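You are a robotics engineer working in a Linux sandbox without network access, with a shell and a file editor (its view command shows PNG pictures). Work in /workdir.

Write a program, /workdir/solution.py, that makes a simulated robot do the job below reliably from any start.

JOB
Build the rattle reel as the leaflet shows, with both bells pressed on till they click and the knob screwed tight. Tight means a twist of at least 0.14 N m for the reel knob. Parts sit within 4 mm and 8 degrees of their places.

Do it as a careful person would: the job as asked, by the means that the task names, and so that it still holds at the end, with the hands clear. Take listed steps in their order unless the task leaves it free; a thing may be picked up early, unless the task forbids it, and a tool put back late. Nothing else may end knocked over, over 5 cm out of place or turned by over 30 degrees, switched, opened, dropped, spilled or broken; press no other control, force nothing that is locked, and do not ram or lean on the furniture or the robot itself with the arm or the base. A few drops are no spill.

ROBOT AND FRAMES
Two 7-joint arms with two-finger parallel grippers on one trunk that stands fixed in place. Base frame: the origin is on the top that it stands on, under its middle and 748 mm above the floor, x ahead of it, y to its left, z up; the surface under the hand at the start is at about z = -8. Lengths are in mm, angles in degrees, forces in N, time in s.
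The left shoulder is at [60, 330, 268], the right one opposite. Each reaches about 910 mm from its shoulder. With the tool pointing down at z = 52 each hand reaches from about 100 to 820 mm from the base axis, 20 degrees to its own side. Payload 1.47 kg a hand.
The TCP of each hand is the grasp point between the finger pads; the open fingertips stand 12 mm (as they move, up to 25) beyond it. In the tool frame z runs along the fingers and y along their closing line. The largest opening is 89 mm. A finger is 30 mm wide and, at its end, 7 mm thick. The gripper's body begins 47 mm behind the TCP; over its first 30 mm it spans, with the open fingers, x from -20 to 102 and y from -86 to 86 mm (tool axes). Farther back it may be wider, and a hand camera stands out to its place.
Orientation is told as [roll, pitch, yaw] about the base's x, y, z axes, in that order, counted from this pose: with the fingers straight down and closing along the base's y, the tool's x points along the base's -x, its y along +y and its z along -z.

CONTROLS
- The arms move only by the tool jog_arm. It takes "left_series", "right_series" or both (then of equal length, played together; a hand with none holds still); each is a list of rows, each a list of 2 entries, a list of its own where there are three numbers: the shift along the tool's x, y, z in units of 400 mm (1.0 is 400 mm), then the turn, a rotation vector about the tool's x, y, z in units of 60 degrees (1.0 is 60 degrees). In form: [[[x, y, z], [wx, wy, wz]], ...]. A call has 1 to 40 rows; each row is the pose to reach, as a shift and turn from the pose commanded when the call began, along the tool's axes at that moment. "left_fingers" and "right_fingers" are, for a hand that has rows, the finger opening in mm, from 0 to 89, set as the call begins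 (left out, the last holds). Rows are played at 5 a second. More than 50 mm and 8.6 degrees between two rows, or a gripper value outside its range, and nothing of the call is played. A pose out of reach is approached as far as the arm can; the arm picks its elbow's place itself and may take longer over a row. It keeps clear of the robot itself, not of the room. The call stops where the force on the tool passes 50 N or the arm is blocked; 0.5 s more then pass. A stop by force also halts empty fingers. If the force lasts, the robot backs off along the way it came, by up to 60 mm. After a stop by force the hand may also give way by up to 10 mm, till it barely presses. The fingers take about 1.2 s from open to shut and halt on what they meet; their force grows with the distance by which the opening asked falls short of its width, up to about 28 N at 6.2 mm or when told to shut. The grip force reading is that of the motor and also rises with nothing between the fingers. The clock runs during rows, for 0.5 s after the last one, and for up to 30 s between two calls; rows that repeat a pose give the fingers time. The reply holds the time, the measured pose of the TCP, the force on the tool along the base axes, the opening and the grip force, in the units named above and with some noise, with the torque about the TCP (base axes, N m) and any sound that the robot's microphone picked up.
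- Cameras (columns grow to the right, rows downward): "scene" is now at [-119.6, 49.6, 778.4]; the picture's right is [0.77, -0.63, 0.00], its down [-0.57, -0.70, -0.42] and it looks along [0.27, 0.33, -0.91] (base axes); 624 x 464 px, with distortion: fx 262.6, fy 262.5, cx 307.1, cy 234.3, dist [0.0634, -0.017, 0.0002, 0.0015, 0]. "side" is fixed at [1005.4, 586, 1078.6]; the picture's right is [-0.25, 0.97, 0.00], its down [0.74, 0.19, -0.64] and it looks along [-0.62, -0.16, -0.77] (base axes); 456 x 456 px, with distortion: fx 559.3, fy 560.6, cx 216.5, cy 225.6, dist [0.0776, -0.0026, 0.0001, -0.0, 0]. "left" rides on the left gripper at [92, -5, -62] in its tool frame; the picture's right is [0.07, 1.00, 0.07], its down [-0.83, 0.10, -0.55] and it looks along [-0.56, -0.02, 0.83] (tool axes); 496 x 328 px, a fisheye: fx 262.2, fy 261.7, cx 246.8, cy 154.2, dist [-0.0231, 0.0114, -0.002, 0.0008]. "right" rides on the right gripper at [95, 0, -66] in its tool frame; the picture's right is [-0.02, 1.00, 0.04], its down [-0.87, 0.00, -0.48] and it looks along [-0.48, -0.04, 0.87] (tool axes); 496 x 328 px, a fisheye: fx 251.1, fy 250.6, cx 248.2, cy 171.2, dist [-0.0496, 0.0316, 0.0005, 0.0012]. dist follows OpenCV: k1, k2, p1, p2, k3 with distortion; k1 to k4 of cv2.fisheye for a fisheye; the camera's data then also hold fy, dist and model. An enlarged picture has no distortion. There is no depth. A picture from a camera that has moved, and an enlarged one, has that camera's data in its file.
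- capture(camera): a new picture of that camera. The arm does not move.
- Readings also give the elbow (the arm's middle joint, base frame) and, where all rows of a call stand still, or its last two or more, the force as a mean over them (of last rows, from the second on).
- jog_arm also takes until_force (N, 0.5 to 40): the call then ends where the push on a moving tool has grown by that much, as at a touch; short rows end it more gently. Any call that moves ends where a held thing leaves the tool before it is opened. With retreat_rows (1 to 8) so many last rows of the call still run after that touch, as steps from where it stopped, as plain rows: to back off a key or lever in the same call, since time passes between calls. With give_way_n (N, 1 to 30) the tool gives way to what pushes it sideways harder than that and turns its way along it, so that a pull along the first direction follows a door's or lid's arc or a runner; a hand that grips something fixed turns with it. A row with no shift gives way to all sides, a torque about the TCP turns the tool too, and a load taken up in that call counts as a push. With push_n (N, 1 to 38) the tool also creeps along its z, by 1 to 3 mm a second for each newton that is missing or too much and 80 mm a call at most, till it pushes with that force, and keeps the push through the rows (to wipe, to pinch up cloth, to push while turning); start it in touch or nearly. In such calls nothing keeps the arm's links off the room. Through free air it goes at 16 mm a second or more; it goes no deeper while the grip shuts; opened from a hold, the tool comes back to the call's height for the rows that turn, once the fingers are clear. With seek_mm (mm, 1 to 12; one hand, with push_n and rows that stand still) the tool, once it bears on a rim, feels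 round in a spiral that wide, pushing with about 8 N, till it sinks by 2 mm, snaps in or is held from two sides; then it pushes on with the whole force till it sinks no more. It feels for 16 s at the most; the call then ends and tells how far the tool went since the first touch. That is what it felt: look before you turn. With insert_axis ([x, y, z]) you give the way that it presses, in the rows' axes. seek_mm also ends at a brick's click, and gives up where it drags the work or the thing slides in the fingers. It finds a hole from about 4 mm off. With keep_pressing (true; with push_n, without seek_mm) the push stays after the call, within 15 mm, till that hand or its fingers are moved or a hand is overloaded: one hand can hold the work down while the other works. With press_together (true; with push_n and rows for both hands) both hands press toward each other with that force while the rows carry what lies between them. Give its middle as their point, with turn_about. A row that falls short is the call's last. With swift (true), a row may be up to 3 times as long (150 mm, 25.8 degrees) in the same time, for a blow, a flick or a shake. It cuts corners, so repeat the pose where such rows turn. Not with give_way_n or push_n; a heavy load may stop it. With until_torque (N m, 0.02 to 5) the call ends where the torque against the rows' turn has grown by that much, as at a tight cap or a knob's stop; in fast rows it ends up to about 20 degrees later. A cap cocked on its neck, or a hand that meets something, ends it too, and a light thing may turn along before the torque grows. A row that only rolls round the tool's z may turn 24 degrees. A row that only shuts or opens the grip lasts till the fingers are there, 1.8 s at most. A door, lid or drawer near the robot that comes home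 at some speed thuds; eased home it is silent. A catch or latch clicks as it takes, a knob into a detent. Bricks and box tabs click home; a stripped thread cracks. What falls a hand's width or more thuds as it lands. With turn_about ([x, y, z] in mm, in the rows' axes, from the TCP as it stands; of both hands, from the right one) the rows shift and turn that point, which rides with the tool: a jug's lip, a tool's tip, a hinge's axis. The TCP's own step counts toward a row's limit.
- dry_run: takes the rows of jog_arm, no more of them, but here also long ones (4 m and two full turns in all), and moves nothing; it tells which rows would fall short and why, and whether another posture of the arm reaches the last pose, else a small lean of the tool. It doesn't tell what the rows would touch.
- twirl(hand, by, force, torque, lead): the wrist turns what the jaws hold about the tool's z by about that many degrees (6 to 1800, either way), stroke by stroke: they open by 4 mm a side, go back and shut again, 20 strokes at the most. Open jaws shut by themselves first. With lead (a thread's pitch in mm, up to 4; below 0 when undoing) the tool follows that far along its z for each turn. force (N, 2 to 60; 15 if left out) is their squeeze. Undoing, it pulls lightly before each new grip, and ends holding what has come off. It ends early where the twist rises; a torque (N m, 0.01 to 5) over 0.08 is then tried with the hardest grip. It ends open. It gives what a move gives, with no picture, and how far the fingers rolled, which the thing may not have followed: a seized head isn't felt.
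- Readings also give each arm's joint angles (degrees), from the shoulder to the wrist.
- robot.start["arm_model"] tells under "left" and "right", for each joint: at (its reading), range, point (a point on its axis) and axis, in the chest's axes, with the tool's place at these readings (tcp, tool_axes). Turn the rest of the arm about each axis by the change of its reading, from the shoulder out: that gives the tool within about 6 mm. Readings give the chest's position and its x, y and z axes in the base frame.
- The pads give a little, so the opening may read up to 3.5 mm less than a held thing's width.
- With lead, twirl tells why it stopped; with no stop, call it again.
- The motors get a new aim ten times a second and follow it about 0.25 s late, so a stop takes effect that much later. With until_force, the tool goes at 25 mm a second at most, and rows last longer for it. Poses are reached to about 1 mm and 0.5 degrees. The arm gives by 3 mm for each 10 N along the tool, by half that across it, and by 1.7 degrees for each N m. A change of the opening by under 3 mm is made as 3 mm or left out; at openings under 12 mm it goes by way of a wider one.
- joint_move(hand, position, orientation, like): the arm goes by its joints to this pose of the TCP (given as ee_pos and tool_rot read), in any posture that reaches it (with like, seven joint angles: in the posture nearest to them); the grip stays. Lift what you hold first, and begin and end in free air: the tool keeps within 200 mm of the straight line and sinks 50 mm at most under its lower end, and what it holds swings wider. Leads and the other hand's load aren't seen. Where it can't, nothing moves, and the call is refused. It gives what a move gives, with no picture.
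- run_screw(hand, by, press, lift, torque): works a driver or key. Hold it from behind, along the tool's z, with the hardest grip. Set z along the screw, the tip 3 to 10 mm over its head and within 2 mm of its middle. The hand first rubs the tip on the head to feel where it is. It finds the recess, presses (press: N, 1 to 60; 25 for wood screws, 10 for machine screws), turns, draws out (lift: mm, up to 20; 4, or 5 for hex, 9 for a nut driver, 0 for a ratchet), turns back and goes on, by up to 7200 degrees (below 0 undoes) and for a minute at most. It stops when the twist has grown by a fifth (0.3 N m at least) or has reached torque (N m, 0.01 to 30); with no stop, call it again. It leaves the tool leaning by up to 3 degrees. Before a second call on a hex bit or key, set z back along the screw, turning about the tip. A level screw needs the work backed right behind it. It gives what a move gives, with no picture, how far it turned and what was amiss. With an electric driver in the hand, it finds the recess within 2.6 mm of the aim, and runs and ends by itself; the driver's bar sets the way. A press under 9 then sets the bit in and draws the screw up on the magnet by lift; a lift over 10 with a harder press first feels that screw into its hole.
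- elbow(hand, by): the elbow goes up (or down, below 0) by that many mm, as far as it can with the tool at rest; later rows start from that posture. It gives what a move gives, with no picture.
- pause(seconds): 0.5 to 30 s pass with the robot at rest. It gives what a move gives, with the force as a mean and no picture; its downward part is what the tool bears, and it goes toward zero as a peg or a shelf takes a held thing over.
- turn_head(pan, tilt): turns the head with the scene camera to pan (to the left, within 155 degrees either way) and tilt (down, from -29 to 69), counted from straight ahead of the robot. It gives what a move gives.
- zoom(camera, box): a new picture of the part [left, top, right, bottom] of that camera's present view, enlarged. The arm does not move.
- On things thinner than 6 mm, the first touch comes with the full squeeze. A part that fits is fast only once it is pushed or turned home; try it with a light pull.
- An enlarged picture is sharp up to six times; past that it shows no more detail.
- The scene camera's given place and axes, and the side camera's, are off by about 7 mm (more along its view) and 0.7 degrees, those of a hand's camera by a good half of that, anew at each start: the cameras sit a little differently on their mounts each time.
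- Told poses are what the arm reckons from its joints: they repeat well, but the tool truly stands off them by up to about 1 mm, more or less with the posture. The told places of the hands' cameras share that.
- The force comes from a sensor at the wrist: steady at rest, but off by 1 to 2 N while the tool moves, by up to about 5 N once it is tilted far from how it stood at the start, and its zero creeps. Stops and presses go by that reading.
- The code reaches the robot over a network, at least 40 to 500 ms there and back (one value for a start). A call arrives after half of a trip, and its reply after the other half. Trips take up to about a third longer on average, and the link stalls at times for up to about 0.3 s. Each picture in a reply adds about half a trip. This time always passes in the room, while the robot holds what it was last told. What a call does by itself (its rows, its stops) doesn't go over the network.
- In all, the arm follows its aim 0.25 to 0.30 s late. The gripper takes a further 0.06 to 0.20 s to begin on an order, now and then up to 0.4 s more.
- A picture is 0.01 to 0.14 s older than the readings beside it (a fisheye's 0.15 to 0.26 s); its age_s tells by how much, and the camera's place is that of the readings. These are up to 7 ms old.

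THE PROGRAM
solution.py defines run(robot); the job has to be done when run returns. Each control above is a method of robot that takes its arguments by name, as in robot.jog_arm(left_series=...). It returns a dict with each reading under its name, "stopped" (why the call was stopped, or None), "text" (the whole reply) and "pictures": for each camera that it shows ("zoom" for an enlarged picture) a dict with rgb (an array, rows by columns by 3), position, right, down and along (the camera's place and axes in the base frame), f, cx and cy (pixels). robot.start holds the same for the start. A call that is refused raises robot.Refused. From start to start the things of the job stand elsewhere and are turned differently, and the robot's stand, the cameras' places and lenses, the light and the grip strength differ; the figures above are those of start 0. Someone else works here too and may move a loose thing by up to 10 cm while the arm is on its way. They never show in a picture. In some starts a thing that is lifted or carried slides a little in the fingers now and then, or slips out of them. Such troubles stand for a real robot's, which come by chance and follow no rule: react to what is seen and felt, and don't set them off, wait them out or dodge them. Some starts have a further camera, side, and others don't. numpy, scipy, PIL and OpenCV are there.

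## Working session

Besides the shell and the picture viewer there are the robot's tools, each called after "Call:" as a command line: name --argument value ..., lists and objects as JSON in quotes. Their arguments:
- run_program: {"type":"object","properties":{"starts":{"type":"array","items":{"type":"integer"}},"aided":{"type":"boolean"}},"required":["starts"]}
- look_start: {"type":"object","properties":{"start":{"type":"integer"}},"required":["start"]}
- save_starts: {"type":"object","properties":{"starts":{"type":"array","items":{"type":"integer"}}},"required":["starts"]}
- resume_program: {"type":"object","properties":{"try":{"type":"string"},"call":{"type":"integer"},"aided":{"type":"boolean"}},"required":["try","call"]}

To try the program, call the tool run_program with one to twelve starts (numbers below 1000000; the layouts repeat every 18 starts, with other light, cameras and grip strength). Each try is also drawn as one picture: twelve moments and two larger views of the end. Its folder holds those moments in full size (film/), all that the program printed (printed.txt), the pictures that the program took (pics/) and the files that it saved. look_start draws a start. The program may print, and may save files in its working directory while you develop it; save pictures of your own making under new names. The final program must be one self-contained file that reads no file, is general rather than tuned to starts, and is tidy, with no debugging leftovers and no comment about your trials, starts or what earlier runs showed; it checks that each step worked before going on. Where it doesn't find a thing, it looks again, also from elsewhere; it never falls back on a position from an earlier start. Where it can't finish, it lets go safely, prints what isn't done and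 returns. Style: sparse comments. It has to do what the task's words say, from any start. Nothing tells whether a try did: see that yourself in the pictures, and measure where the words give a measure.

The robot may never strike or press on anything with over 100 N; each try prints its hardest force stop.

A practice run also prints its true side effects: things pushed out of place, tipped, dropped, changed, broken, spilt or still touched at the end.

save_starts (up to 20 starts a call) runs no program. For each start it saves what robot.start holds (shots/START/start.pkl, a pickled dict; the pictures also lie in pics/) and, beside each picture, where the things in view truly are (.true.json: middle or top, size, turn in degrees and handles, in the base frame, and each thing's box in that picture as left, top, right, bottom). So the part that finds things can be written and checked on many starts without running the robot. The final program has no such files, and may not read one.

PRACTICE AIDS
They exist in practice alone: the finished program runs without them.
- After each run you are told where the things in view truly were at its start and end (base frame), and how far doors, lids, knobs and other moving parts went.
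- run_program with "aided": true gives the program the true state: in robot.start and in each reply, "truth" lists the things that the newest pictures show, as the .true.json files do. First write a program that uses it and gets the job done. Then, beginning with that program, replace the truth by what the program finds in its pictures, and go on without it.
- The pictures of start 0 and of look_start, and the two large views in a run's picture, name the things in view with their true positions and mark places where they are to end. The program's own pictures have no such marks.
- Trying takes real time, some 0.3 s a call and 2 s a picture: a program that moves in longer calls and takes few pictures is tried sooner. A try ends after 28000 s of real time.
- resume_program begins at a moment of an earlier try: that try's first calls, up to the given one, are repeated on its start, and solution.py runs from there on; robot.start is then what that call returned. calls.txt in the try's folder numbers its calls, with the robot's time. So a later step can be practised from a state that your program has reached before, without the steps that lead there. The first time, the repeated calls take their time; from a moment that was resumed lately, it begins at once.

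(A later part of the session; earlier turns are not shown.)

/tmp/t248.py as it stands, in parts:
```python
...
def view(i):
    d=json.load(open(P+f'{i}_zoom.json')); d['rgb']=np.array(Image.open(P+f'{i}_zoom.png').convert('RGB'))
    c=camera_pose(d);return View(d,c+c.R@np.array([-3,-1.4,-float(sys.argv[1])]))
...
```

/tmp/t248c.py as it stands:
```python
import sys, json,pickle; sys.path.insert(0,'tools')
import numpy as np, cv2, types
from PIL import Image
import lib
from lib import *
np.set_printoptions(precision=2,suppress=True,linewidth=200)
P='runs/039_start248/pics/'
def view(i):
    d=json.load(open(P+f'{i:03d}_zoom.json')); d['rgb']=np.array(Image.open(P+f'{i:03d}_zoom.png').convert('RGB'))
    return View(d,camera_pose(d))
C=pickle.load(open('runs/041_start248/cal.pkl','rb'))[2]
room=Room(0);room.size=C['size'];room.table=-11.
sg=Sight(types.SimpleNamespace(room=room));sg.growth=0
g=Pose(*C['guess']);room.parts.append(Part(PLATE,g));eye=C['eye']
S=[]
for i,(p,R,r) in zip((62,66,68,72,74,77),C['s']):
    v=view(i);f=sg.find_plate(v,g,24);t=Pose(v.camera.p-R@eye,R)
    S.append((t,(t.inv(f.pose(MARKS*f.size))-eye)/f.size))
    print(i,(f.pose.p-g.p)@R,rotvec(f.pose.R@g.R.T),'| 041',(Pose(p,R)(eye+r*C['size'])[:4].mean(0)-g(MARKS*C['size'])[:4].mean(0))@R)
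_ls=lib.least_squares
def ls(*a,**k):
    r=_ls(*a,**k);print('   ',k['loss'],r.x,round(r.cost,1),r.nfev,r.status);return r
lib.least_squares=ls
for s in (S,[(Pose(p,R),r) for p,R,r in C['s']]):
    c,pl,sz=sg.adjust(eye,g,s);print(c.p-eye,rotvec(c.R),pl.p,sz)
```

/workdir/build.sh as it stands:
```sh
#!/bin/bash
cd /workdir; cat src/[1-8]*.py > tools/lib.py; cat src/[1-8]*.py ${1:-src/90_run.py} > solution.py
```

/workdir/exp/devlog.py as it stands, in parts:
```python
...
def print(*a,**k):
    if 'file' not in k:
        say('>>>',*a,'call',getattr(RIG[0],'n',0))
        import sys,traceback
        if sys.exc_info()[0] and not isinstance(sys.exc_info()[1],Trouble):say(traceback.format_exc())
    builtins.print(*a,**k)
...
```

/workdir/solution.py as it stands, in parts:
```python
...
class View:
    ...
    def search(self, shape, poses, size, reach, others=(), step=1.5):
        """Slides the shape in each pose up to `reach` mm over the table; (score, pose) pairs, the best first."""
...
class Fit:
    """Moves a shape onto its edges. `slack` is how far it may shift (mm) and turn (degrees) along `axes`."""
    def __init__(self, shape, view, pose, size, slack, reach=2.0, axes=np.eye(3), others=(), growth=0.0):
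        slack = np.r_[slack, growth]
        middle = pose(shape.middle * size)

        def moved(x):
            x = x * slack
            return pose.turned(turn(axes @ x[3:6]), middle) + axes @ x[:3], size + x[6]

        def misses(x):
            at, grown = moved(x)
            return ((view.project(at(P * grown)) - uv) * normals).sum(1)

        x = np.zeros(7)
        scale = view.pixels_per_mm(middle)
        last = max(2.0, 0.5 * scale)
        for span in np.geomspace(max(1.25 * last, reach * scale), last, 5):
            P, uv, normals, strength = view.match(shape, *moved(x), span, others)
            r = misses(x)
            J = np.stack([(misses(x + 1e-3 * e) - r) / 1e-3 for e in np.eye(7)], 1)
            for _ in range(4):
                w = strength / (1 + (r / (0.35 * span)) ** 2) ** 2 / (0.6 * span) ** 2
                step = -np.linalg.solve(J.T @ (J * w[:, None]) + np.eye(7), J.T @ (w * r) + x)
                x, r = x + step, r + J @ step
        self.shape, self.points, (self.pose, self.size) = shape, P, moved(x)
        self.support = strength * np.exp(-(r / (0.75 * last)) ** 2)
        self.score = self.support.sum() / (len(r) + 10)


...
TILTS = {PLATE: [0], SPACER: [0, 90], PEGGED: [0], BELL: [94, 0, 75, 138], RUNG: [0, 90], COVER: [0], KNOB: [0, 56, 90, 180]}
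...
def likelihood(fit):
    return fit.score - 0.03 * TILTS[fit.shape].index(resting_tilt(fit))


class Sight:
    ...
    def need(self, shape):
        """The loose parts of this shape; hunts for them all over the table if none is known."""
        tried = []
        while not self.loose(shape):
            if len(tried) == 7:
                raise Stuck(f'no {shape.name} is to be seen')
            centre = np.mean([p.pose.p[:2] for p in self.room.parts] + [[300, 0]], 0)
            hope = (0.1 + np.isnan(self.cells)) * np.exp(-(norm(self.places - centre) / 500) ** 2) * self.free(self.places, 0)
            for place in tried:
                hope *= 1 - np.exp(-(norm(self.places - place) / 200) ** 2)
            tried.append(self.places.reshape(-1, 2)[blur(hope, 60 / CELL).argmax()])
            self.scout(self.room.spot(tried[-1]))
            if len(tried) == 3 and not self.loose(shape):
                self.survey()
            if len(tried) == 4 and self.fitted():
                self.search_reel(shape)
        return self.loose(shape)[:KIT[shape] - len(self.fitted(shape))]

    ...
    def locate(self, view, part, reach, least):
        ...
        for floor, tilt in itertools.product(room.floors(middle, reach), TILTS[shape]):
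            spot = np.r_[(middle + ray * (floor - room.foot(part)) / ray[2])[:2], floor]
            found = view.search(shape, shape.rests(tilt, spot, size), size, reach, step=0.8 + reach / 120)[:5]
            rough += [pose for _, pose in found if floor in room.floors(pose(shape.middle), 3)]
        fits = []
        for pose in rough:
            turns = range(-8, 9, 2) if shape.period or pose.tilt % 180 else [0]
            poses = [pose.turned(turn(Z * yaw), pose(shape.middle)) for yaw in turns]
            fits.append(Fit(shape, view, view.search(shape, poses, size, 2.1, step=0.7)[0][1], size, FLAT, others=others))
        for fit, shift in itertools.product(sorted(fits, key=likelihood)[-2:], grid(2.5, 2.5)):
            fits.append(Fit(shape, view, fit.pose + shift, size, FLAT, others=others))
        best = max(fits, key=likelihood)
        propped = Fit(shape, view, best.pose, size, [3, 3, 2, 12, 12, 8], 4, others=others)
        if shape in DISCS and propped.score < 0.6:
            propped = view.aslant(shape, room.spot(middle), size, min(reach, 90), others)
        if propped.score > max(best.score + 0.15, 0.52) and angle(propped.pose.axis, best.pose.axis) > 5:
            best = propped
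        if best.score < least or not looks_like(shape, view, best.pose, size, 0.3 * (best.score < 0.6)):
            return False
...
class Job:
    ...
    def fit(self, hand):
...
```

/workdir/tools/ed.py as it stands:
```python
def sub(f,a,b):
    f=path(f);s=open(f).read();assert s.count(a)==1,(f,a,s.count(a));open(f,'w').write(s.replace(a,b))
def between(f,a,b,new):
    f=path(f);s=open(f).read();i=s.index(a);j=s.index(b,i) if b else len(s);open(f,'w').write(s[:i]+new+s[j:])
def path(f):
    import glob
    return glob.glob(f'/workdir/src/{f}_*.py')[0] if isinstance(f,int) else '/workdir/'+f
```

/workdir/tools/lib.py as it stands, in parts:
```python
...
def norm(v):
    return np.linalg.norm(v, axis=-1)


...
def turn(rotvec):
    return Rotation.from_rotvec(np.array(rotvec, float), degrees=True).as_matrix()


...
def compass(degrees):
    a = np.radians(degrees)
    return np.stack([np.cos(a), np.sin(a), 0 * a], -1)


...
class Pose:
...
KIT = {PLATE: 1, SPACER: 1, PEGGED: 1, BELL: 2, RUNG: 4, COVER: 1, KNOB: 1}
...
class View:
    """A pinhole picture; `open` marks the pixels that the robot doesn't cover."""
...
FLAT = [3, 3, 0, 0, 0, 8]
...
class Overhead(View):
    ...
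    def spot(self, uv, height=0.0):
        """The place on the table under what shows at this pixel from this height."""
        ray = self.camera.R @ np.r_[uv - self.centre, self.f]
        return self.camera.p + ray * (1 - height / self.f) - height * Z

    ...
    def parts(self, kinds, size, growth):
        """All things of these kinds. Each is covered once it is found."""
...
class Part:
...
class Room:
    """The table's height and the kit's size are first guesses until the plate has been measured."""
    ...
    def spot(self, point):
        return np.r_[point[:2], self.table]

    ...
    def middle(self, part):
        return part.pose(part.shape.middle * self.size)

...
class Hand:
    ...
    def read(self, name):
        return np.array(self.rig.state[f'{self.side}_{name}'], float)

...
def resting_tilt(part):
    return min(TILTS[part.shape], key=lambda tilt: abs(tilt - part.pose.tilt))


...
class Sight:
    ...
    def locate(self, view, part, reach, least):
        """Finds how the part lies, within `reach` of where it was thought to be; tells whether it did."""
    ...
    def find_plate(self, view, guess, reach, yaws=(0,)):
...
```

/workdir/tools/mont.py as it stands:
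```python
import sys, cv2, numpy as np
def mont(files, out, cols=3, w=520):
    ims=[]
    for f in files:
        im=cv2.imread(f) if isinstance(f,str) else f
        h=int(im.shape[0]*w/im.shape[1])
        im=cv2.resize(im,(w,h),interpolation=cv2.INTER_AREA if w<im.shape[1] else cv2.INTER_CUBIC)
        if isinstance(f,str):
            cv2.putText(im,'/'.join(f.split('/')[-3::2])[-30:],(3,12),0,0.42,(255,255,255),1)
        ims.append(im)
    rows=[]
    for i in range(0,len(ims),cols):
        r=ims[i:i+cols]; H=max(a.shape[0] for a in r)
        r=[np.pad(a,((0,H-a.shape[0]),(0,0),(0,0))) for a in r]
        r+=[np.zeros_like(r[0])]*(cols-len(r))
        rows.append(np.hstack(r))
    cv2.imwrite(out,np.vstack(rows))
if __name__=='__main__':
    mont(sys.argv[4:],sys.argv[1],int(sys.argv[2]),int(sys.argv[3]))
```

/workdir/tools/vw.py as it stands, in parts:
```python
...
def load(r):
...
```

```bash
cd /workdir && cat > /tmp/tloc.py <<'E'
import sys,pickle,types,collections;sys.path.insert(0,'/workdir/tools')
import numpy as np,cv2
cv2.setNumThreads(1)
import lib
from lib import *
from multiprocessing import Pool
S=pickle.load(open('/tmp/set.pkl','rb'))
rng=np.random.default_rng(0)
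N={'bell':60,'rung':14,'spacer':14,'knob':14,'pegged disc':6,'cover disc':6}
T=[s for s in S if s['kind']=='dismiss' and s['name'] in s['v']['marks']]
for n,k in N.items():
    L=[s for s in S if s['kind']=='inspect' and s['name']==n];T+=[L[i] for i in rng.permutation(len(L))[:k]]
F=lib.Fit;G=[0];made=[]
class FF(F):
    def __init__(s,*a,**k):F.__init__(s,*a,**k,**({'growth':G[0]} if a[4] is FLAT else{}));made.append(s) if a[4] is FLAT else 0
lib.Fit=FF
def one(s):
    shape=[x for x in KIT if x.name==s['name']][0];d=s['v'];out={}
    for g in (0,.005):
      for e in ((0,) if s['kind']=='dismiss' else(0,-4,4)):
        G[0]=g;made.clear();c=Pose(*d['cam']);c=c+e*c.R[:,2]
        v=View(dict(rgb=cv2.imdecode(d['rgb'],1),f=d['f'],cx=d['c'][0],cy=d['c'][1]),c);v.open=np.float32(cv2.imdecode(d['open'],0)>0)
        room=Room(0);room.size,room.table=s['size'],s['table'];sg=Sight(types.SimpleNamespace(room=room))
        ray=c.R@np.r_[np.array(v.rgb.shape[1::-1])/2-v.centre,v.f];p=c.p+ray*(room.table+shape.middle[2]*room.size-c.p[2])/ray[2]
        part=Part(shape,Pose(room.spot(p)));room.parts[:]=[part]
        ok=sg.locate(v,part,22,.42);out[g,e]=(ok,resting_tilt(part),room.middle(part)@c.R,max(f.score for f in made))
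    return out
if __name__=='__main__':
    R=Pool(2).map(one,T);st=collections.defaultdict(list)
    for s,r in zip(T,R):
        for k,o in r.items():
            st[s['kind'],s['name'],k].append((o[0],o[0] and abs(o[1]-s['tilt'])<12,norm((o[2]-r[0,0][2])[:2])*o[0],o[3]))
    for k in sorted(st):
        a=np.array(st[k],float);print(k,len(a),'acc',int(a[:,0].sum()),'tilt',int(a[:,1].sum()),'shift %.2f %.2f'%(np.median(a[:,2]),a[:,2].max()),'score %.2f %.2f %.2f'%(a[:,3].min(),np.median(a[:,3]),a[:,3].max()))
E
time OMP_NUM_THREADS=1 OPENBLAS_NUM_THREADS=1 python3 /tmp/tloc.py
```

```text
('dismiss', 'bell', (0, 0)) 41 acc 4 tilt 4 shift 0.00 0.00 score 0.11 0.28 0.76
('dismiss', 'bell', (0.005, 0)) 41 acc 4 tilt 4 shift 0.00 0.02 score 0.10 0.28 0.77
('dismiss', 'spacer', (0, 0)) 2 acc 0 tilt 0 shift 0.00 0.00 score 0.64 0.66 0.69
('dismiss', 'spacer', (0.005, 0)) 2 acc 0 tilt 0 shift 0.00 0.00 score 0.81 0.81 0.81
('inspect', 'bell', (0, -4)) 60 acc 60 tilt 60 shift 0.57 2.16 score 0.43 0.67 0.79
('inspect', 'bell', (0, 0)) 60 acc 59 tilt 59 shift 0.00 0.00 score 0.37 0.66 0.81
('inspect', 'bell', (0, 4)) 60 acc 40 tilt 40 shift 0.42 3.67 score 0.35 0.47 0.64
('inspect', 'bell', (0.005, -4)) 60 acc 60 tilt 60 shift 0.57 2.16 score 0.45 0.70 0.82
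('inspect', 'bell', (0.005, 0)) 60 acc 59 tilt 59 shift 0.04 0.27 score 0.38 0.69 0.82
('inspect', 'bell', (0.005, 4)) 60 acc 45 tilt 45 shift 0.56 3.61 score 0.36 0.51 0.78
('inspect', 'cover disc', (0, -4)) 6 acc 1 tilt 1 shift 0.00 1.06 score 0.34 0.38 0.43
('inspect', 'cover disc', (0, 0)) 6 acc 6 tilt 6 shift 0.00 0.00 score 0.56 0.64 0.71
('inspect', 'cover disc', (0, 4)) 6 acc 6 tilt 6 shift 0.49 0.83 score 0.62 0.63 0.68
('inspect', 'cover disc', (0.005, -4)) 6 acc 6 tilt 6 shift 0.68 1.11 score 0.56 0.65 0.70
('inspect', 'cover disc', (0.005, 0)) 6 acc 6 tilt 6 shift 0.15 0.20 score 0.67 0.69 0.72
('inspect', 'cover disc', (0.005, 4)) 6 acc 6 tilt 6 shift 0.44 0.84 score 0.67 0.69 0.72
('inspect', 'knob', (0, -4)) 14 acc 12 tilt 9 shift 0.78 3.71 score 0.41 0.46 0.49
('inspect', 'knob', (0, 0)) 14 acc 14 tilt 14 shift 0.00 0.00 score 0.53 0.60 0.68
('inspect', 'knob', (0, 4)) 14 acc 12 tilt 12 shift 0.57 0.76 score 0.42 0.46 0.61
('inspect', 'knob', (0.005, -4)) 14 acc 13 tilt 13 shift 0.49 1.15 score 0.41 0.48 0.53
('inspect', 'knob', (0.005, 0)) 14 acc 14 tilt 14 shift 0.01 0.03 score 0.53 0.60 0.68
('inspect', 'knob', (0.005, 4)) 14 acc 14 tilt 14 shift 0.53 0.63 score 0.44 0.51 0.64
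('inspect', 'pegged disc', (0, -4)) 6 acc 5 tilt 5 shift 0.70 1.22 score 0.40 0.46 0.54
('inspect', 'pegged disc', (0, 0)) 6 acc 6 tilt 6 shift 0.00 0.00 score 0.60 0.70 0.80
('inspect', 'pegged disc', (0, 4)) 6 acc 6 tilt 6 shift 0.62 1.14 score 0.60 0.61 0.63
('inspect', 'pegged disc', (0.005, -4)) 6 acc 6 tilt 6 shift 0.65 1.09 score 0.59 0.69 0.80
('inspect', 'pegged disc', (0.005, 0)) 6 acc 6 tilt 6 shift 0.01 0.08 score 0.61 0.71 0.80
('inspect', 'pegged disc', (0.005, 4)) 6 acc 6 tilt 6 shift 0.61 1.30 score 0.63 0.68 0.73
('inspect', 'rung', (0, -4)) 14 acc 14 tilt 14 shift 0.34 1.76 score 0.58 0.63 0.77
('inspect', 'rung', (0, 0)) 14 acc 14 tilt 14 shift 0.00 0.00 score 0.67 0.79 0.83
('inspect', 'rung', (0, 4)) 14 acc 14 tilt 14 shift 0.40 1.78 score 0.47 0.51 0.64
('inspect', 'rung', (0.005, -4)) 14 acc 14 tilt 14 shift 0.30 1.35 score 0.71 0.76 0.83
('inspect', 'rung', (0.005, 0)) 14 acc 14 tilt 14 shift 0.03 0.26 score 0.76 0.79 0.84
('inspect', 'rung', (0.005, 4)) 14 acc 14 tilt 14 shift 0.47 1.77 score 0.48 0.76 0.82
('inspect', 'spacer', (0, -4)) 14 acc 14 tilt 14 shift 0.86 1.39 score 0.54 0.66 0.81
('inspect', 'spacer', (0, 0)) 14 acc 14 tilt 14 shift 0.00 0.00 score 0.65 0.79 0.83
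('inspect', 'spacer', (0, 4)) 14 acc 14 tilt 14 shift 1.01 1.56 score 0.45 0.56 0.65
('inspect', 'spacer', (0.005, -4)) 14 acc 14 tilt 14 shift 0.97 1.35 score 0.75 0.79 0.85
('inspect', 'spacer', (0.005, 0)) 14 acc 14 tilt 14 shift 0.01 0.14 score 0.76 0.81 0.84
('inspect', 'spacer', (0.005, 4)) 14 acc 14 tilt 14 shift 0.99 1.34 score 0.49 0.71 0.82
real	7m0.195s
user	12m3.192s
sys	0m7.648s
```

```bash
cd /workdir && sed -i 's/for g in (0,.005):/for g in (.012,):/; s/r\[0,0\]/r[.012,0]/' /tmp/tloc.py && time OMP_NUM_THREADS=1 OPENBLAS_NUM_THREADS=1 python3 /tmp/tloc.py
```

```text
('dismiss', 'bell', (0.012, 0)) 41 acc 4 tilt 4 shift 0.00 0.00 score 0.11 0.29 0.80
('dismiss', 'spacer', (0.012, 0)) 2 acc 0 tilt 0 shift 0.00 0.00 score 0.82 0.82 0.82
('inspect', 'bell', (0.012, -4)) 60 acc 60 tilt 60 shift 0.54 2.18 score 0.47 0.71 0.83
('inspect', 'bell', (0.012, 0)) 60 acc 59 tilt 59 shift 0.00 0.00 score 0.40 0.71 0.82
('inspect', 'bell', (0.012, 4)) 60 acc 60 tilt 60 shift 0.54 3.41 score 0.43 0.71 0.82
('inspect', 'cover disc', (0.012, -4)) 6 acc 6 tilt 6 shift 0.54 0.94 score 0.67 0.69 0.72
('inspect', 'cover disc', (0.012, 0)) 6 acc 6 tilt 6 shift 0.00 0.00 score 0.67 0.69 0.72
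('inspect', 'cover disc', (0.012, 4)) 6 acc 6 tilt 6 shift 0.54 0.92 score 0.67 0.69 0.73
('inspect', 'knob', (0.012, -4)) 14 acc 14 tilt 14 shift 0.54 1.15 score 0.52 0.57 0.63
('inspect', 'knob', (0.012, 0)) 14 acc 14 tilt 14 shift 0.00 0.00 score 0.53 0.60 0.67
('inspect', 'knob', (0.012, 4)) 14 acc 14 tilt 14 shift 0.50 0.78 score 0.53 0.59 0.67
('inspect', 'pegged disc', (0.012, -4)) 6 acc 6 tilt 6 shift 0.69 1.09 score 0.60 0.70 0.80
('inspect', 'pegged disc', (0.012, 0)) 6 acc 6 tilt 6 shift 0.00 0.00 score 0.63 0.71 0.80
('inspect', 'pegged disc', (0.012, 4)) 6 acc 6 tilt 6 shift 0.70 1.10 score 0.62 0.71 0.80
('inspect', 'rung', (0.012, -4)) 14 acc 14 tilt 14 shift 0.46 1.01 score 0.74 0.79 0.84
('inspect', 'rung', (0.012, 0)) 14 acc 14 tilt 14 shift 0.00 0.00 score 0.76 0.79 0.84
('inspect', 'rung', (0.012, 4)) 14 acc 14 tilt 14 shift 0.47 1.02 score 0.76 0.80 0.84
('inspect', 'spacer', (0.012, -4)) 14 acc 14 tilt 14 shift 0.96 1.33 score 0.77 0.81 0.85
('inspect', 'spacer', (0.012, 0)) 14 acc 14 tilt 14 shift 0.00 0.00 score 0.77 0.81 0.85
('inspect', 'spacer', (0.012, 4)) 14 acc 14 tilt 14 shift 0.93 1.33 score 0.74 0.81 0.85
real	3m17.602s
user	5m39.282s
sys	0m3.918s
```

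```bash
cd /workdir && python3 - <<'E'
import sys;sys.path.insert(0,'tools')
from ed import *
sub(30,'''        self.support = strength''','''        self.stretch = abs(self.size - size)
        self.support = strength''')
sub(70,'''    return fit.score - 0.03 * TILTS''','''    return fit.score - 2 * fit.stretch - 0.03 * TILTS''')
sub(70,'''            fits.append(Fit(shape, view, view.search(shape, poses, size, 2.1, step=0.7)[0][1], size, FLAT, others=others))
''','''            _, pose = view.search(shape, poses, size, 2.1, step=0.7)[0]
            fits.append(Fit(shape, view, pose, size, FLAT, others=others, growth=0.012))
''')
sub(70,'''fit.pose + shift, size, FLAT, others=others))''','''fit.pose + shift, size, FLAT, others=others, growth=0.012))''')
sub(70,'''            if len(tried) == 7:
''','''            if len(tried) == 7:
                self.mirages.clear()
''')
E
./build.sh && cp solution.py /tmp/final_v5.py && diff /tmp/final_v4.py solution.py; awk 'length>132' solution.py | wc -l; python3 tools/replay.py 039 248 107.6 3 | tail -1
```

```text
397a398
>         self.stretch = abs(self.size - size)
1069c1070
<     return fit.score - 0.03 * TILTS[fit.shape].index(resting_tilt(fit))
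---
>     return fit.score - 2 * fit.stretch - 0.03 * TILTS[fit.shape].index(resting_tilt(fit))
1175a1177
>                 self.mirages.clear()
1241c1243,1244
<             fits.append(Fit(shape, view, view.search(shape, poses, size, 2.1, step=0.7)[0][1], size, FLAT, others=others))
---
>             _, pose = view.search(shape, poses, size, 2.1, step=0.7)[0]
>             fits.append(Fit(shape, view, pose, size, FLAT, others=others, growth=0.012))
1243c1246
<             fits.append(Fit(shape, view, fit.pose + shift, size, FLAT, others=others))
---
>             fits.append(Fit(shape, view, fit.pose + shift, size, FLAT, others=others, growth=0.012))
1265,1268c1268,1274
<         for span in (6, 1.5):
<             fit = Fit(PLATE, view, pose, size, [5, 5, 8, 1, 1, 3], span, others=self.on_plate(pose))
<             pose = fit.pose
<         return fit
---
>         fits = []
>         for at in [pose + depth * unit(pose.p - view.camera.p) for depth in (0, -6, 6, -12, 12)]:
>             for span in (6, 1.5):
>                 fit = Fit(PLATE, view, at, size, [5, 5, 8, 1, 1, 3], span, others=self.on_plate(at))
>                 at = fit.pose
>             fits.append(fit)
>         return max(fits, key=lambda fit: fit.score)
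0
0.939044913705175 -10.907468109593083 [array([ 4.2 , -2.06, -5.83]), array([ 3.12, -0.75,  1.17])]
```

```bash
cd /workdir && cat > /tmp/tloc2.py <<'E'
import sys,pickle,types,collections;sys.path[:0]=['/workdir/tools','/tmp']
import numpy as np,cv2
cv2.setNumThreads(1)
import lib,lib_v4
from multiprocessing import Pool
S=pickle.load(open('/tmp/set.pkl','rb'))
T=[s for s in S if s['name']=='knob'][::4]+[s for s in S if s['name']=='spacer'][::6]
last={}
for L in(lib,lib_v4):
    def mk(L,f=L.likelihood):
        def g(fit):
            r=f(fit)
            if r>last.get('r',-9):last.update(r=r,fit=fit)
            return r
        L.likelihood=g
    mk(L)
def one(s):
    out=[]
    for L in(lib_v4,lib):
        last.clear()
        shape=L.KNOB if s['name']=='spacer' else L.SPACER;d=s['v'];c=L.Pose(*d['cam'])
        v=L.View(dict(rgb=cv2.imdecode(d['rgb'],1),f=d['f'],cx=d['c'][0],cy=d['c'][1]),c);v.open=np.float32(cv2.imdecode(d['open'],0)>0)
        room=L.Room(0);room.size,room.table=s['size'],s['table'];sg=L.Sight(types.SimpleNamespace(room=room))
        ray=c.R@np.r_[np.array(v.rgb.shape[1::-1])/2-v.centre,v.f];p=c.p+ray*(room.table+shape.middle[2]*room.size-c.p[2])/ray[2]
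        part=L.Part(shape,L.Pose(room.spot(p)));room.parts[:]=[part]
        ok=sg.locate(v,part,22,.42);out.append('%d %.2f %.3f'%(ok,last['fit'].score,last['fit'].size-room.size))
    return s['name'][:2]+' '+' > '.join(out)
if __name__=='__main__':print(' | '.join(Pool(2).map(one,T)))
E
OMP_NUM_THREADS=1 OPENBLAS_NUM_THREADS=1 python3 /tmp/tloc2.py
cat > /tmp/tpl.py <<'E'
exec(open('/tmp/t248c.py').read().split("C=pickle")[0])
sys.path.insert(0,'/tmp');import lib_v4,time
rng=np.random.default_rng(1)
for i in(17,19,29,62,72,74):
  v=view(i);o=[]
  for k in range(3):
    g=Pose(np.array([344,-52,-10.])+rng.uniform(45,100)*compass(rng.uniform(0,360)),turn(Z*(7+rng.uniform(-10,10)*(k>0))))
    for L in(lib_v4,lib):
        room=L.Room(0);room.size=.94;room.table=-10;sg=L.Sight(types.SimpleNamespace(room=room));sg.growth=0;room.parts.append(L.Part(L.PLATE,g))
        t=time.time();o.append('%.2f'%sg.find_plate(v,g,32,range(-6,7,3)).score);dt=time.time()-t
  print(i,*o,round(dt,1))
E
python3 /tmp/tpl.py
```

```text
kn 0 0.18 0.000 > 0 0.18 0.002 | kn 0 0.27 0.000 > 0 0.26 0.001 | kn 0 0.18 0.000 > 0 0.18 0.001 | kn 0 0.24 0.000 > 0 0.25 0.004 | kn 0 0.35 0.000 > 0 0.34 -0.002 | kn 0 0.40 0.000 > 0 0.40 0.000 | kn 0 0.25 0.000 > 0 0.25 -0.002 | kn 0 0.27 0.000 > 0 0.26 0.003 | kn 0 0.25 0.000 > 0 0.25 0.003 | kn 0 0.24 0.000 > 0 0.23 0.000 | kn 0 0.19 0.000 > 0 0.21 0.000 | kn 0 0.26 0.000 > 0 0.21 -0.000 | kn 0 0.22 0.000 > 0 0.22 -0.002 | kn 0 0.26 0.000 > 0 0.27 0.001 | sp 0 0.22 0.000 > 0 0.22 -0.000 | sp 0 0.28 0.000 > 0 0.28 -0.002 | sp 0 0.27 0.000 > 0 0.21 0.000 | sp 0 0.21 0.000 > 0 0.21 0.002 | sp 0 0.26 0.000 > 0 0.26 0.000 | sp 0 0.21 0.000 > 0 0.21 -0.000 | sp 0 0.26 0.000 > 0 0.26 0.002 | sp 0 0.27 0.000 > 0 0.26 -0.000 | sp 0 0.23 0.000 > 0 0.22 -0.001 | sp 0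 0.26 0.000 > 0 0.27 -0.002 | sp 0 0.28 0.000 > 0 0.26 -0.002 | sp 0 0.27 0.000 > 0 0.27 -0.001 | sp 0 0.26 0.000 > 0 0.26 -0.001 | sp 0 0.27 0.000 > 0 0.28 -0.006 | sp 0 0.27 0.000 > 0 0.28 -0.005 | sp 0 0.22 0.000 > 0 0.23 -0.002
17 0.20 0.21 0.19 0.19 0.19 0.19 0.3
19 0.16 0.16 0.13 0.14 0.12 0.12 0.4
29 0.17 0.17 0.18 0.18 0.19 0.19 0.3
62 0.12 0.16 0.13 0.13 0.15 0.15 0.4
72 0.22 0.25 0.13 0.15 0.14 0.15 0.4
74 0.18 0.18 0.13 0.18 0.16 0.16 0.3
```

Call:
run_program --starts '[254,255,256,257,258,259,260,261]'

```text
start 254: the program ran to its end; ended at 902 s after 509 calls; force stops 0; side effects: none; picture: runs/042_start254/film.png
truly, at the start (base frame, mm): reel wall plate middle [276.0, -40.0, 58.0], turned -94.0 degrees; axle spacer middle [183.0, 120.0, 3.0], turned -139.0 degrees; pegged disc middle [407.0, 141.0, 11.0], turned -38.0 degrees; reel rung middle [310.0, -320.0, 26.0], turned 119.0 degrees; reel rung middle [139.0, -50.0, 26.0], turned 1.0 degrees; reel rung middle [474.0, -63.0, 26.0], turned 3.0 degrees; reel rung middle [419.0, -91.0, 26.0], turned 100.0 degrees; cover disc middle [227.0, 214.0, 9.0], turned -74.0 degrees; sleigh bell middle [453.0, -288.0, 6.0], turned 141.0 degrees; sleigh bell middle [293.0, -174.0, 6.0], turned -44.0 degrees; reel knob middle [432.0, 35.0, 6.0], turned -133.0 degrees; reel leaflet middle [624.0, -135.0, 119.0], turned -87.0 degrees; decoy wing middle [325.0, -520.0, 7.0], turned -127.0 degrees; decoy wing middle [239.0, -502.0, 7.0], turned -116.0 degrees; decoy back middle [461.0, -547.0, 19.0], turned -132.0 degrees
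truly, at the end (base frame, mm): reel wall plate middle [278.0, -38.0, 58.0], turned -91.0 degrees; axle spacer middle [278.0, -38.0, 20.0], turned 177.0 degrees; pegged disc middle [279.0, -38.0, 42.0], turned -92.0 degrees; reel rung middle [318.0, -39.0, 67.0], turned 102.0 degrees; reel rung middle [279.0, 2.0, 67.0], turned 59.0 degrees; reel rung middle [239.0, -36.0, 67.0], turned 106.0 degrees; reel rung middle [278.0, -77.0, 67.0], turned 174.0 degrees; cover disc middle [278.0, -38.0, 99.0], turned -1.0 degrees; sleigh bell middle [301.0, -61.0, 50.0], turned -11.0 degrees; sleigh bell middle [256.0, -14.0, 50.0], turned -160.0 degrees; reel knob middle [278.0, -38.0, 123.0], turned -74.0 degrees
The reel is built: both bells clicked and the knob is tight.

start 255: the program ran to its end; ended at 1100 s after 568 calls; force stops 0; side effects: none; picture: runs/042_start255/film.png
truly, at the start (base frame, mm): reel wall plate middle [267.0, 55.0, 54.0], turned -24.0 degrees; axle spacer middle [88.0, -51.0, 0.0], turned -63.0 degrees; pegged disc middle [282.0, 227.0, 8.0], turned -73.0 degrees; reel rung middle [107.0, -230.0, 23.0], turned 66.0 degrees; reel rung middle [440.0, -214.0, 23.0], turned 9.0 degrees; reel rung middle [350.0, -91.0, 23.0], turned -138.0 degrees; reel rung middle [224.0, -95.0, 23.0], turned -53.0 degrees; cover disc middle [440.0, 393.0, 6.0], turned -68.0 degrees; sleigh bell middle [457.0, 85.0, 3.0], turned -16.0 degrees; sleigh bell middle [156.0, 285.0, 3.0], turned -38.0 degrees; reel knob middle [62.0, -150.0, 3.0], turned -23.0 degrees; reel leaflet middle [594.0, 63.0, 121.0], turned -91.0 degrees; decoy back middle [377.0, -348.0, 14.0], turned -109.0 degrees; decoy wing middle [258.0, -358.0,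 6.0], turned -126.0 degrees; decoy wing middle [197.0, -329.0, 6.0], turned -122.0 degrees
truly, at the end (base frame, mm): reel wall plate middle [269.0, 55.0, 54.0], turned -19.0 degrees; axle spacer middle [270.0, 55.0, 17.0], turned 11.0 degrees; pegged disc middle [270.0, 55.0, 39.0], turned -18.0 degrees; reel rung middle [258.0, 18.0, 63.0], turned 62.0 degrees; reel rung middle [282.0, 91.0, 63.0], turned 173.0 degrees; reel rung middle [233.0, 67.0, 63.0], turned -40.0 degrees; cover disc middle [270.0, 55.0, 95.0], turned 162.0 degrees; sleigh bell middle [298.0, 69.0, 47.0], turned 123.0 degrees; sleigh bell middle [241.0, 40.0, 47.0], turned -62.0 degrees; reel knob middle [269.0, 55.0, 118.0], turned 156.0 degrees
Setback: the pegged disc lies otherwise than it seemed
The reel is built: both bells clicked and the knob is tight.

start 256: the program ran to its end; ended at 1103 s after 601 calls; force stops 0; side effects: none; picture: runs/042_start256/film.png
truly, at the start (base frame, mm): reel wall plate middle [246.0, -28.0, 61.0], turned -89.0 degrees; axle spacer middle [4.0, 83.0, 6.0], turned -22.0 degrees; pegged disc middle [152.0, 196.0, 14.0], turned -89.0 degrees; reel rung middle [337.0, -77.0, 29.0], turned 70.0 degrees; reel rung middle [331.0, -122.0, 29.0], turned -54.0 degrees; reel rung middle [346.0, -204.0, 29.0], turned 151.0 degrees; reel rung middle [231.0, -218.0, 29.0], turned 143.0 degrees; cover disc middle [333.0, 330.0, 12.0], turned 67.0 degrees; sleigh bell middle [194.0, -308.0, 9.0], turned -89.0 degrees; sleigh bell middle [141.0, -197.0, 9.0], turned 109.0 degrees; reel knob middle [71.0, -72.0, 9.0], turned 163.0 degrees; reel leaflet middle [528.0, -23.0, 137.0], turned -86.0 degrees; decoy back middle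 [371.0, -522.0, 21.0], turned -84.0 degrees; decoy wing middle [277.0, -443.0, 11.0], turned -80.0 degrees; decoy leaflet middle [570.0, -701.0, 137.0], turned -86.0 degrees; decoy wing middle [178.0, -426.0, 11.0], turned -90.0 degrees
truly, at the end (base frame, mm): reel wall plate middle [249.0, -30.0, 61.0], turned -82.0 degrees; axle spacer middle [250.0, -30.0, 23.0], turned -160.0 degrees; pegged disc middle [250.0, -30.0, 45.0], turned -83.0 degrees; reel rung middle [288.0, -24.0, 70.0], turned 53.0 degrees; reel rung middle [210.0, -34.0, 70.0], turned -76.0 degrees; reel rung middle [254.0, -69.0, 70.0], turned 170.0 degrees; reel rung middle [244.0, 10.0, 70.0], turned 31.0 degrees; cover disc middle [250.0, -30.0, 103.0], turned -83.0 degrees; sleigh bell middle [223.0, -10.0, 54.0], turned -95.0 degrees; sleigh bell middle [276.0, -50.0, 54.0], turned 164.0 degrees; reel knob middle [249.0, -30.0, 127.0], turned -40.0 degrees
Setback: the bell is not in the fingers
The reel is built: both bells clicked and the knob is tight.

start 257: the program ran to its end; ended at 1127 s after 550 calls; force stops 0; side effects: none; picture: runs/042_start257/film.png
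truly, at the start (base frame, mm): reel wall plate middle [258.0, 57.0, 61.0], turned -93.0 degrees; axle spacer middle [448.0, -202.0, 5.0], turned -95.0 degrees; pegged disc middle [301.0, 373.0, 13.0], turned -60.0 degrees; reel rung middle [423.0, -34.0, 28.0], turned -79.0 degrees; reel rung middle [63.0, -176.0, 28.0], turned 126.0 degrees; reel rung middle [251.0, -94.0, 28.0], turned 0.0 degrees; reel rung middle [353.0, 68.0, 28.0], turned 129.0 degrees; cover disc middle [36.0, 146.0, 11.0], turned 127.0 degrees; sleigh bell middle [311.0, 225.0, 8.0], turned -107.0 degrees; sleigh bell middle [393.0, -97.0, 8.0], turned 116.0 degrees; reel knob middle [154.0, 42.0, 8.0], turned 3.0 degrees; reel leaflet middle [574.0, 96.0, 128.0], turned -91.0 degrees
truly, at the end (base frame, mm): reel wall plate middle [260.0, 59.0, 61.0], turned -90.0 degrees; axle spacer middle [260.0, 58.0, 23.0], turned -64.0 degrees; pegged disc middle [261.0, 59.0, 45.0], turned 90.0 degrees; reel rung middle [261.0, 19.0, 70.0], turned -168.0 degrees; reel rung middle [221.0, 59.0, 70.0], turned -129.0 degrees; reel rung middle [301.0, 59.0, 70.0], turned -31.0 degrees; reel rung middle [260.0, 98.0, 70.0], turned 144.0 degrees; cover disc middle [260.0, 59.0, 102.0], turned 90.0 degrees; sleigh bell middle [237.0, 82.0, 53.0], turned -171.0 degrees; sleigh bell middle [284.0, 36.0, 53.0], turned 171.0 degrees; reel knob middle [260.0, 59.0, 127.0], turned 157.0 degrees
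The reel is built: both bells clicked and the knob is tight.

start 258: the program ran to its end; ended at 1157 s after 633 calls; force stops 0; side effects: none; picture: runs/042_start258/film.png
truly, at the start (base frame, mm): reel wall plate middle [255.0, -117.0, 58.0], turned 177.0 degrees; axle spacer middle [247.0, -201.0, 5.0], turned -23.0 degrees; pegged disc middle [415.0, 45.0, 13.0], turned 42.0 degrees; reel rung middle [416.0, -48.0, 27.0], turned -98.0 degrees; reel rung middle [113.0, -78.0, 27.0], turned 8.0 degrees; reel rung middle [369.0, -126.0, 27.0], turned -95.0 degrees; reel rung middle [465.0, -63.0, 27.0], turned 11.0 degrees; cover disc middle [493.0, 236.0, 11.0], turned -153.0 degrees; sleigh bell middle [306.0, -2.0, 8.0], turned 149.0 degrees; sleigh bell middle [425.0, -100.0, 8.0], turned -52.0 degrees; reel knob middle [81.0, -175.0, 8.0], turned 162.0 degrees; decoy wing middle [336.0, -446.0, 11.0], turned -136.0 degrees; reel leaflet middle [603.0, -118.0, 128.0], turned -98.0 degrees; decoy back middle [324.0, -592.0, 23.0], turned -96.0 degrees; decoy wing middle [186.0, -477.0, 11.0], turned -95.0 degrees
truly, at the end (base frame, mm): reel wall plate middle [257.0, -117.0, 58.0], turned -180.0 degrees; axle spacer middle [257.0, -117.0, 22.0], turned -25.0 degrees; pegged disc middle [257.0, -117.0, 42.0], turned -2.0 degrees; reel rung middle [259.0, -80.0, 66.0], turned -113.0 degrees; reel rung middle [220.0, -116.0, 66.0], turned -23.0 degrees; reel rung middle [256.0, -155.0, 66.0], turned -145.0 degrees; reel rung middle [295.0, -118.0, 66.0], turned -66.0 degrees; cover disc middle [257.0, -118.0, 97.0], turned -92.0 degrees; sleigh bell middle [280.0, -96.0, 50.0], turned -172.0 degrees; sleigh bell middle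 [235.0, -139.0, 50.0], turned 30.0 degrees; reel knob middle [257.0, -117.0, 119.0], turned 110.0 degrees
Setback: the bell is not in the fingers
Setback: the bell is not in the fingers
Setback: the cover disc is not in the fingers
The reel is built: both bells clicked and the knob is tight.

start 259: the program ran to its end; ended at 877 s after 526 calls; force stops 0; side effects: none; picture: runs/042_start259/film.png
truly, at the start (base frame, mm): reel wall plate middle [263.0, -63.0, 51.0], turned -75.0 degrees; axle spacer middle [396.0, -135.0, -1.0], turned 33.0 degrees; pegged disc middle [121.0, 204.0, 6.0], turned -82.0 degrees; reel rung middle [103.0, 99.0, 20.0], turned 44.0 degrees; reel rung middle [324.0, -201.0, 20.0], turned 21.0 degrees; reel rung middle [460.0, 81.0, 20.0], turned -41.0 degrees; reel rung middle [218.0, -273.0, 20.0], turned 143.0 degrees; cover disc middle [316.0, 325.0, 4.0], turned -92.0 degrees; sleigh bell middle [443.0, -79.0, 2.0], turned 96.0 degrees; sleigh bell middle [391.0, 213.0, 2.0], turned -147.0 degrees; reel knob middle [372.0, 67.0, 2.0], turned 149.0 degrees; decoy back middle [371.0, -461.0, 14.0], turned -114.0 degrees; reel leaflet middle [598.0, -37.0, 127.0], turned -93.0 degrees; decoy wing middle [279.0, -458.0, 4.0], turned -90.0 degrees
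truly, at the end (base frame, mm): reel wall plate middle [264.0, -63.0, 51.0], turned -71.0 degrees; axle spacer middle [263.0, -63.0, 15.0], turned 86.0 degrees; pegged disc middle [264.0, -63.0, 36.0], turned -71.0 degrees; reel rung middle [277.0, -99.0, 60.0], turned 4.0 degrees; reel rung middle [252.0, -28.0, 60.0], turned 145.0 degrees; reel rung middle [229.0, -76.0, 60.0], turned -21.0 degrees; reel rung middle [299.0, -51.0, 60.0], turned 162.0 degrees; cover disc middle [264.0, -63.0, 90.0], turned -161.0 degrees; sleigh bell middle [236.0, -50.0, 44.0], turned 67.0 degrees; sleigh bell middle [292.0, -77.0, 44.0], turned -97.0 degrees; reel knob middle [264.0, -63.0, 113.0], turned -19.0 degrees
Setback: the bell is not in the fingers
The reel is built: both bells clicked and the knob is tight.

start 260: the program ran to its end; ended at 1092 s after 566 calls; force stops 0; side effects: none; picture: runs/042_start260/film.png
truly, at the start (base frame, mm): reel wall plate middle [259.0, -40.0, 57.0], turned -147.0 degrees; axle spacer middle [263.0, -143.0, 4.0], turned -15.0 degrees; pegged disc middle [115.0, 135.0, 11.0], turned 122.0 degrees; reel rung middle [206.0, -194.0, 26.0], turned 83.0 degrees; reel rung middle [395.0, -166.0, 26.0], turned 49.0 degrees; reel rung middle [392.0, -58.0, 26.0], turned 27.0 degrees; reel rung middle [362.0, -214.0, 26.0], turned 100.0 degrees; cover disc middle [327.0, 204.0, 9.0], turned -44.0 degrees; sleigh bell middle [327.0, 332.0, 7.0], turned 44.0 degrees; sleigh bell middle [419.0, -1.0, 7.0], turned -41.0 degrees; reel knob middle [487.0, -155.0, 7.0], turned 160.0 degrees; reel leaflet middle [591.0, 92.0, 125.0], turned -96.0 degrees; decoy wing middle [308.0, -378.0, 10.0], turned -101.0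 degrees; decoy back middle [436.0, -438.0, 21.0], turned -134.0 degrees; decoy wing middle [208.0, -360.0, 10.0], turned -95.0 degrees
truly, at the end (base frame, mm): reel wall plate middle [304.0, 17.0, 57.0], turned -149.0 degrees; axle spacer middle [304.0, 18.0, 21.0], turned -16.0 degrees; pegged disc middle [305.0, 18.0, 42.0], turned 29.0 degrees; reel rung middle [324.0, -15.0, 65.0], turned 141.0 degrees; reel rung middle [272.0, -1.0, 65.0], turned 93.0 degrees; reel rung middle [286.0, 50.0, 65.0], turned -24.0 degrees; reel rung middle [338.0, 36.0, 65.0], turned 175.0 degrees; cover disc middle [304.0, 18.0, 96.0], turned -60.0 degrees; sleigh bell middle [313.0, 48.0, 50.0], turned -23.0 degrees; sleigh bell middle [296.0, -13.0, 50.0], turned 77.0 degrees; reel knob middle [304.0, 17.0, 120.0], turned -81.0 degrees
Setback: the plate is not where it was
Setback: the pegged disc lies otherwise than it seemed
The reel is built: both bells clicked and the knob is tight.

start 261: the program ran to its end; ended at 1116 s after 510 calls; force stops 0; side effects: none; picture: runs/042_start261/film.png
truly, at the start (base frame, mm): reel wall plate middle [280.0, 254.0, 54.0], turned 172.0 degrees; axle spacer middle [282.0, 114.0, -1.0], turned 154.0 degrees; pegged disc middle [348.0, 595.0, 7.0], turned 109.0 degrees; reel rung middle [198.0, -4.0, 22.0], turned 41.0 degrees; reel rung middle [412.0, 207.0, 22.0], turned 59.0 degrees; reel rung middle [255.0, 58.0, 22.0], turned 159.0 degrees; reel rung middle [351.0, 339.0, 22.0], turned 37.0 degrees; cover disc middle [248.0, 425.0, 5.0], turned -61.0 degrees; sleigh bell middle [191.0, 93.0, 3.0], turned 174.0 degrees; sleigh bell middle [286.0, 27.0, 3.0], turned -15.0 degrees; reel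 knob middle [457.0, 260.0, 3.0], turned -85.0 degrees; reel leaflet middle [605.0, 213.0, 133.0], turned -97.0 degrees; decoy wing middle [298.0, -191.0, 4.0], turned -90.0 degrees; decoy back middle [358.0, -257.0, 16.0], turned -95.0 degrees
truly, at the end (base frame, mm): reel wall plate middle [275.0, 255.0, 54.0], turned 177.0 degrees; axle spacer middle [276.0, 255.0, 17.0], turned -160.0 degrees; pegged disc middle [276.0, 254.0, 39.0], turned 0.0 degrees; reel rung middle [276.0, 215.0, 63.0], turned -125.0 degrees; reel rung middle [276.0, 293.0, 63.0], turned -150.0 degrees; reel rung middle [315.0, 254.0, 63.0], turned 159.0 degrees; reel rung middle [237.0, 254.0, 63.0], turned -84.0 degrees; cover disc middle [275.0, 255.0, 95.0], turned -180.0 degrees; sleigh bell middle [253.0, 231.0, 47.0], turned 171.0 degrees; sleigh bell middle [299.0, 277.0, 47.0], turned 22.0 degrees; reel knob middle [275.0, 255.0, 119.0], turned -26.0 degrees
The reel is built: both bells clicked and the knob is tight.
```

View /workdir/runs/042_start255/film.png

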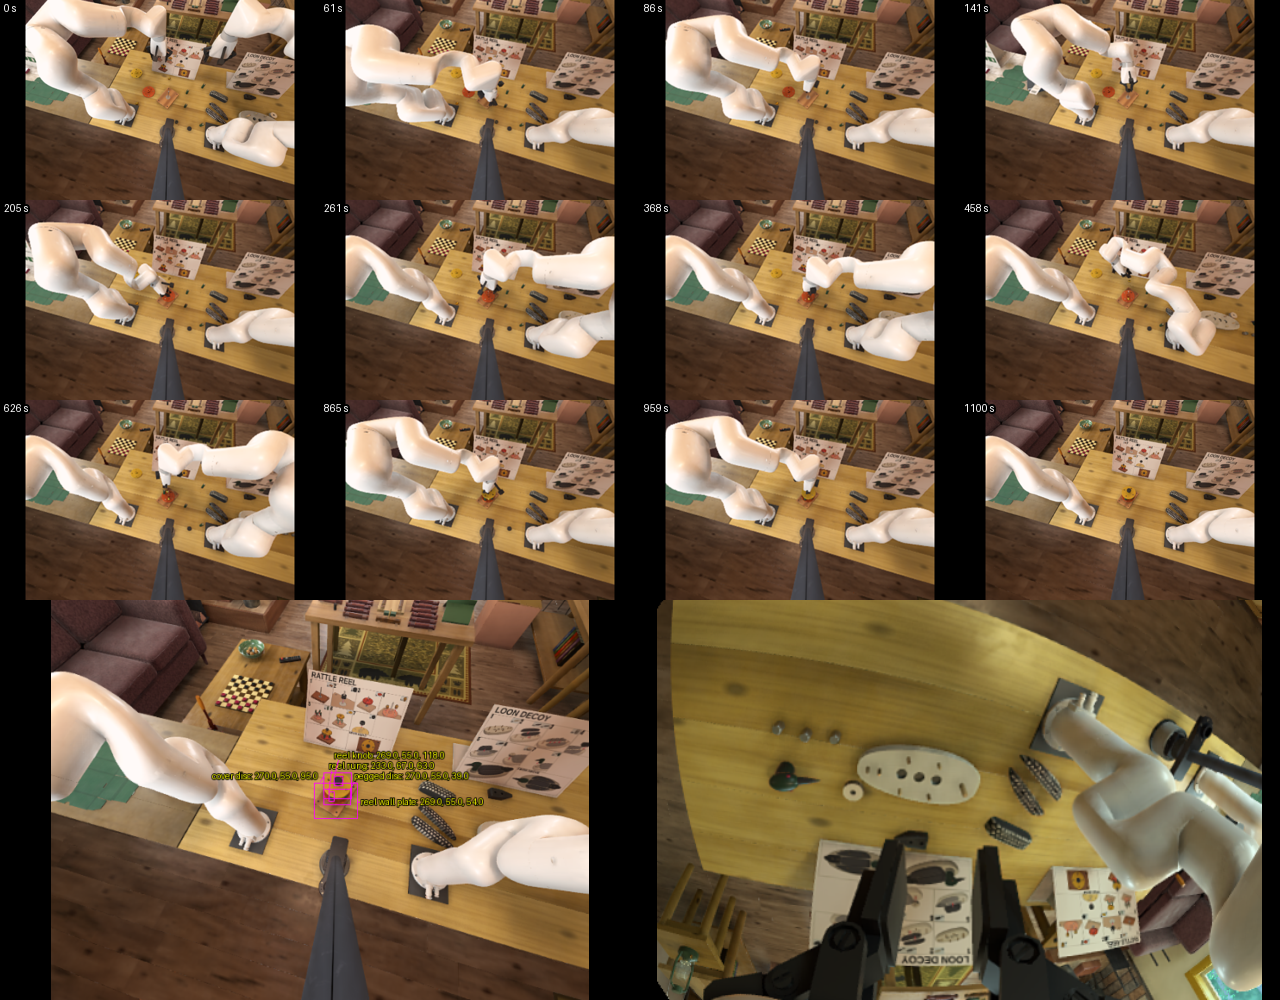

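```bash
cd /workdir; ls runs/042_start260/pics | grep png | head -34 | tr '\n' ' '; sed -n 1,70p runs/042_start260/calls.txt | awk '{printf "%s:%s:%s ",$1,$2,substr($4,1,3)}'; python3 tools/mont.py /tmp/b.png 6 230 $(ls runs/042_start260/pics/*zoom.png | sed -n 6,29p); python3 tools/mont.py /tmp/c.png 4 330 $(ls runs/042_start255/pics/*zoom.png | tail -16)
```

```text
000_left.png 000_right.png 000_scene.png 000_side.png 009_zoom.png 010_zoom.png 011_zoom.png 012_zoom.png 013_zoom.png 018_zoom.png 020_zoom.png 023_zoom.png 026_zoom.png 030_zoom.png 032_zoom.png 035_zoom.png 056_zoom.png 057_zoom.png 062_zoom.png 069_zoom.png 072_zoom.png 073_zoom.png 077_zoom.png 085_zoom.png 089_zoom.png 097_zoom.png 100_zoom.png 102_zoom.png 118_zoom.png 122_zoom.png 123_zoom.png 127_zoom.png 130_zoom.png 137_zoom.png 1:2.3:jog 2:4.3:jog 3:7.0:joi 4:9.9:joi 5:13.2:joi 6:16.4:joi 7:16.6:zoo 8:17.1:zoo 9:17.4:zoo 10:17.9:zoo 11:18.2:zoo 12:43.5:joi 13:46.2:joi 14:46.5:zoo 15:48.3:joi 16:48.5:zoo 17:52.4:joi 18:52.7:zoo 19:56.4:joi 20:56.6:zoo 21:60.2:joi 22:63.2:joi 23:63.5:zoo 24:67.5:joi 25:67.7:zoo 26:70.8:joi 27:71.0:zoo 28:73.0:joi 29:75.4:jog 30:76.5:jog 31:79.1:jog 32:80.3:jog 33:81.5:jog 34:82.7:jog 35:83.8:jog 36:87.7:jog 37:88.8:jog 38:90.0:jog 39:91.2:jog 40:92.4:jog 41:94.2:jog 42:96.0:jog 43:98.4:joi 44:98.6:zoo 45:99.0:zoo 46:111.9:joi 47:115.0:joi 48:116.3:jog 49:116.6:zoo 50:118.4:jog 51:123.2:jog 52:124.4:jog 53:125.8:jog 54:126.0:zoo 55:128.0:jog 56:129.4:joi 57:129.6:zoo 58:130.1:zoo 59:131.5:jog 60:133.2:joi 61:133.4:zoo 62:134.9:jog 63:139.2:jog 64:142.0:jog 65:143.4:jog 66:145.2:jog 67:147.9:joi 68:148.2:zoo 69:154.0:joi 70:154.9:jog 
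```

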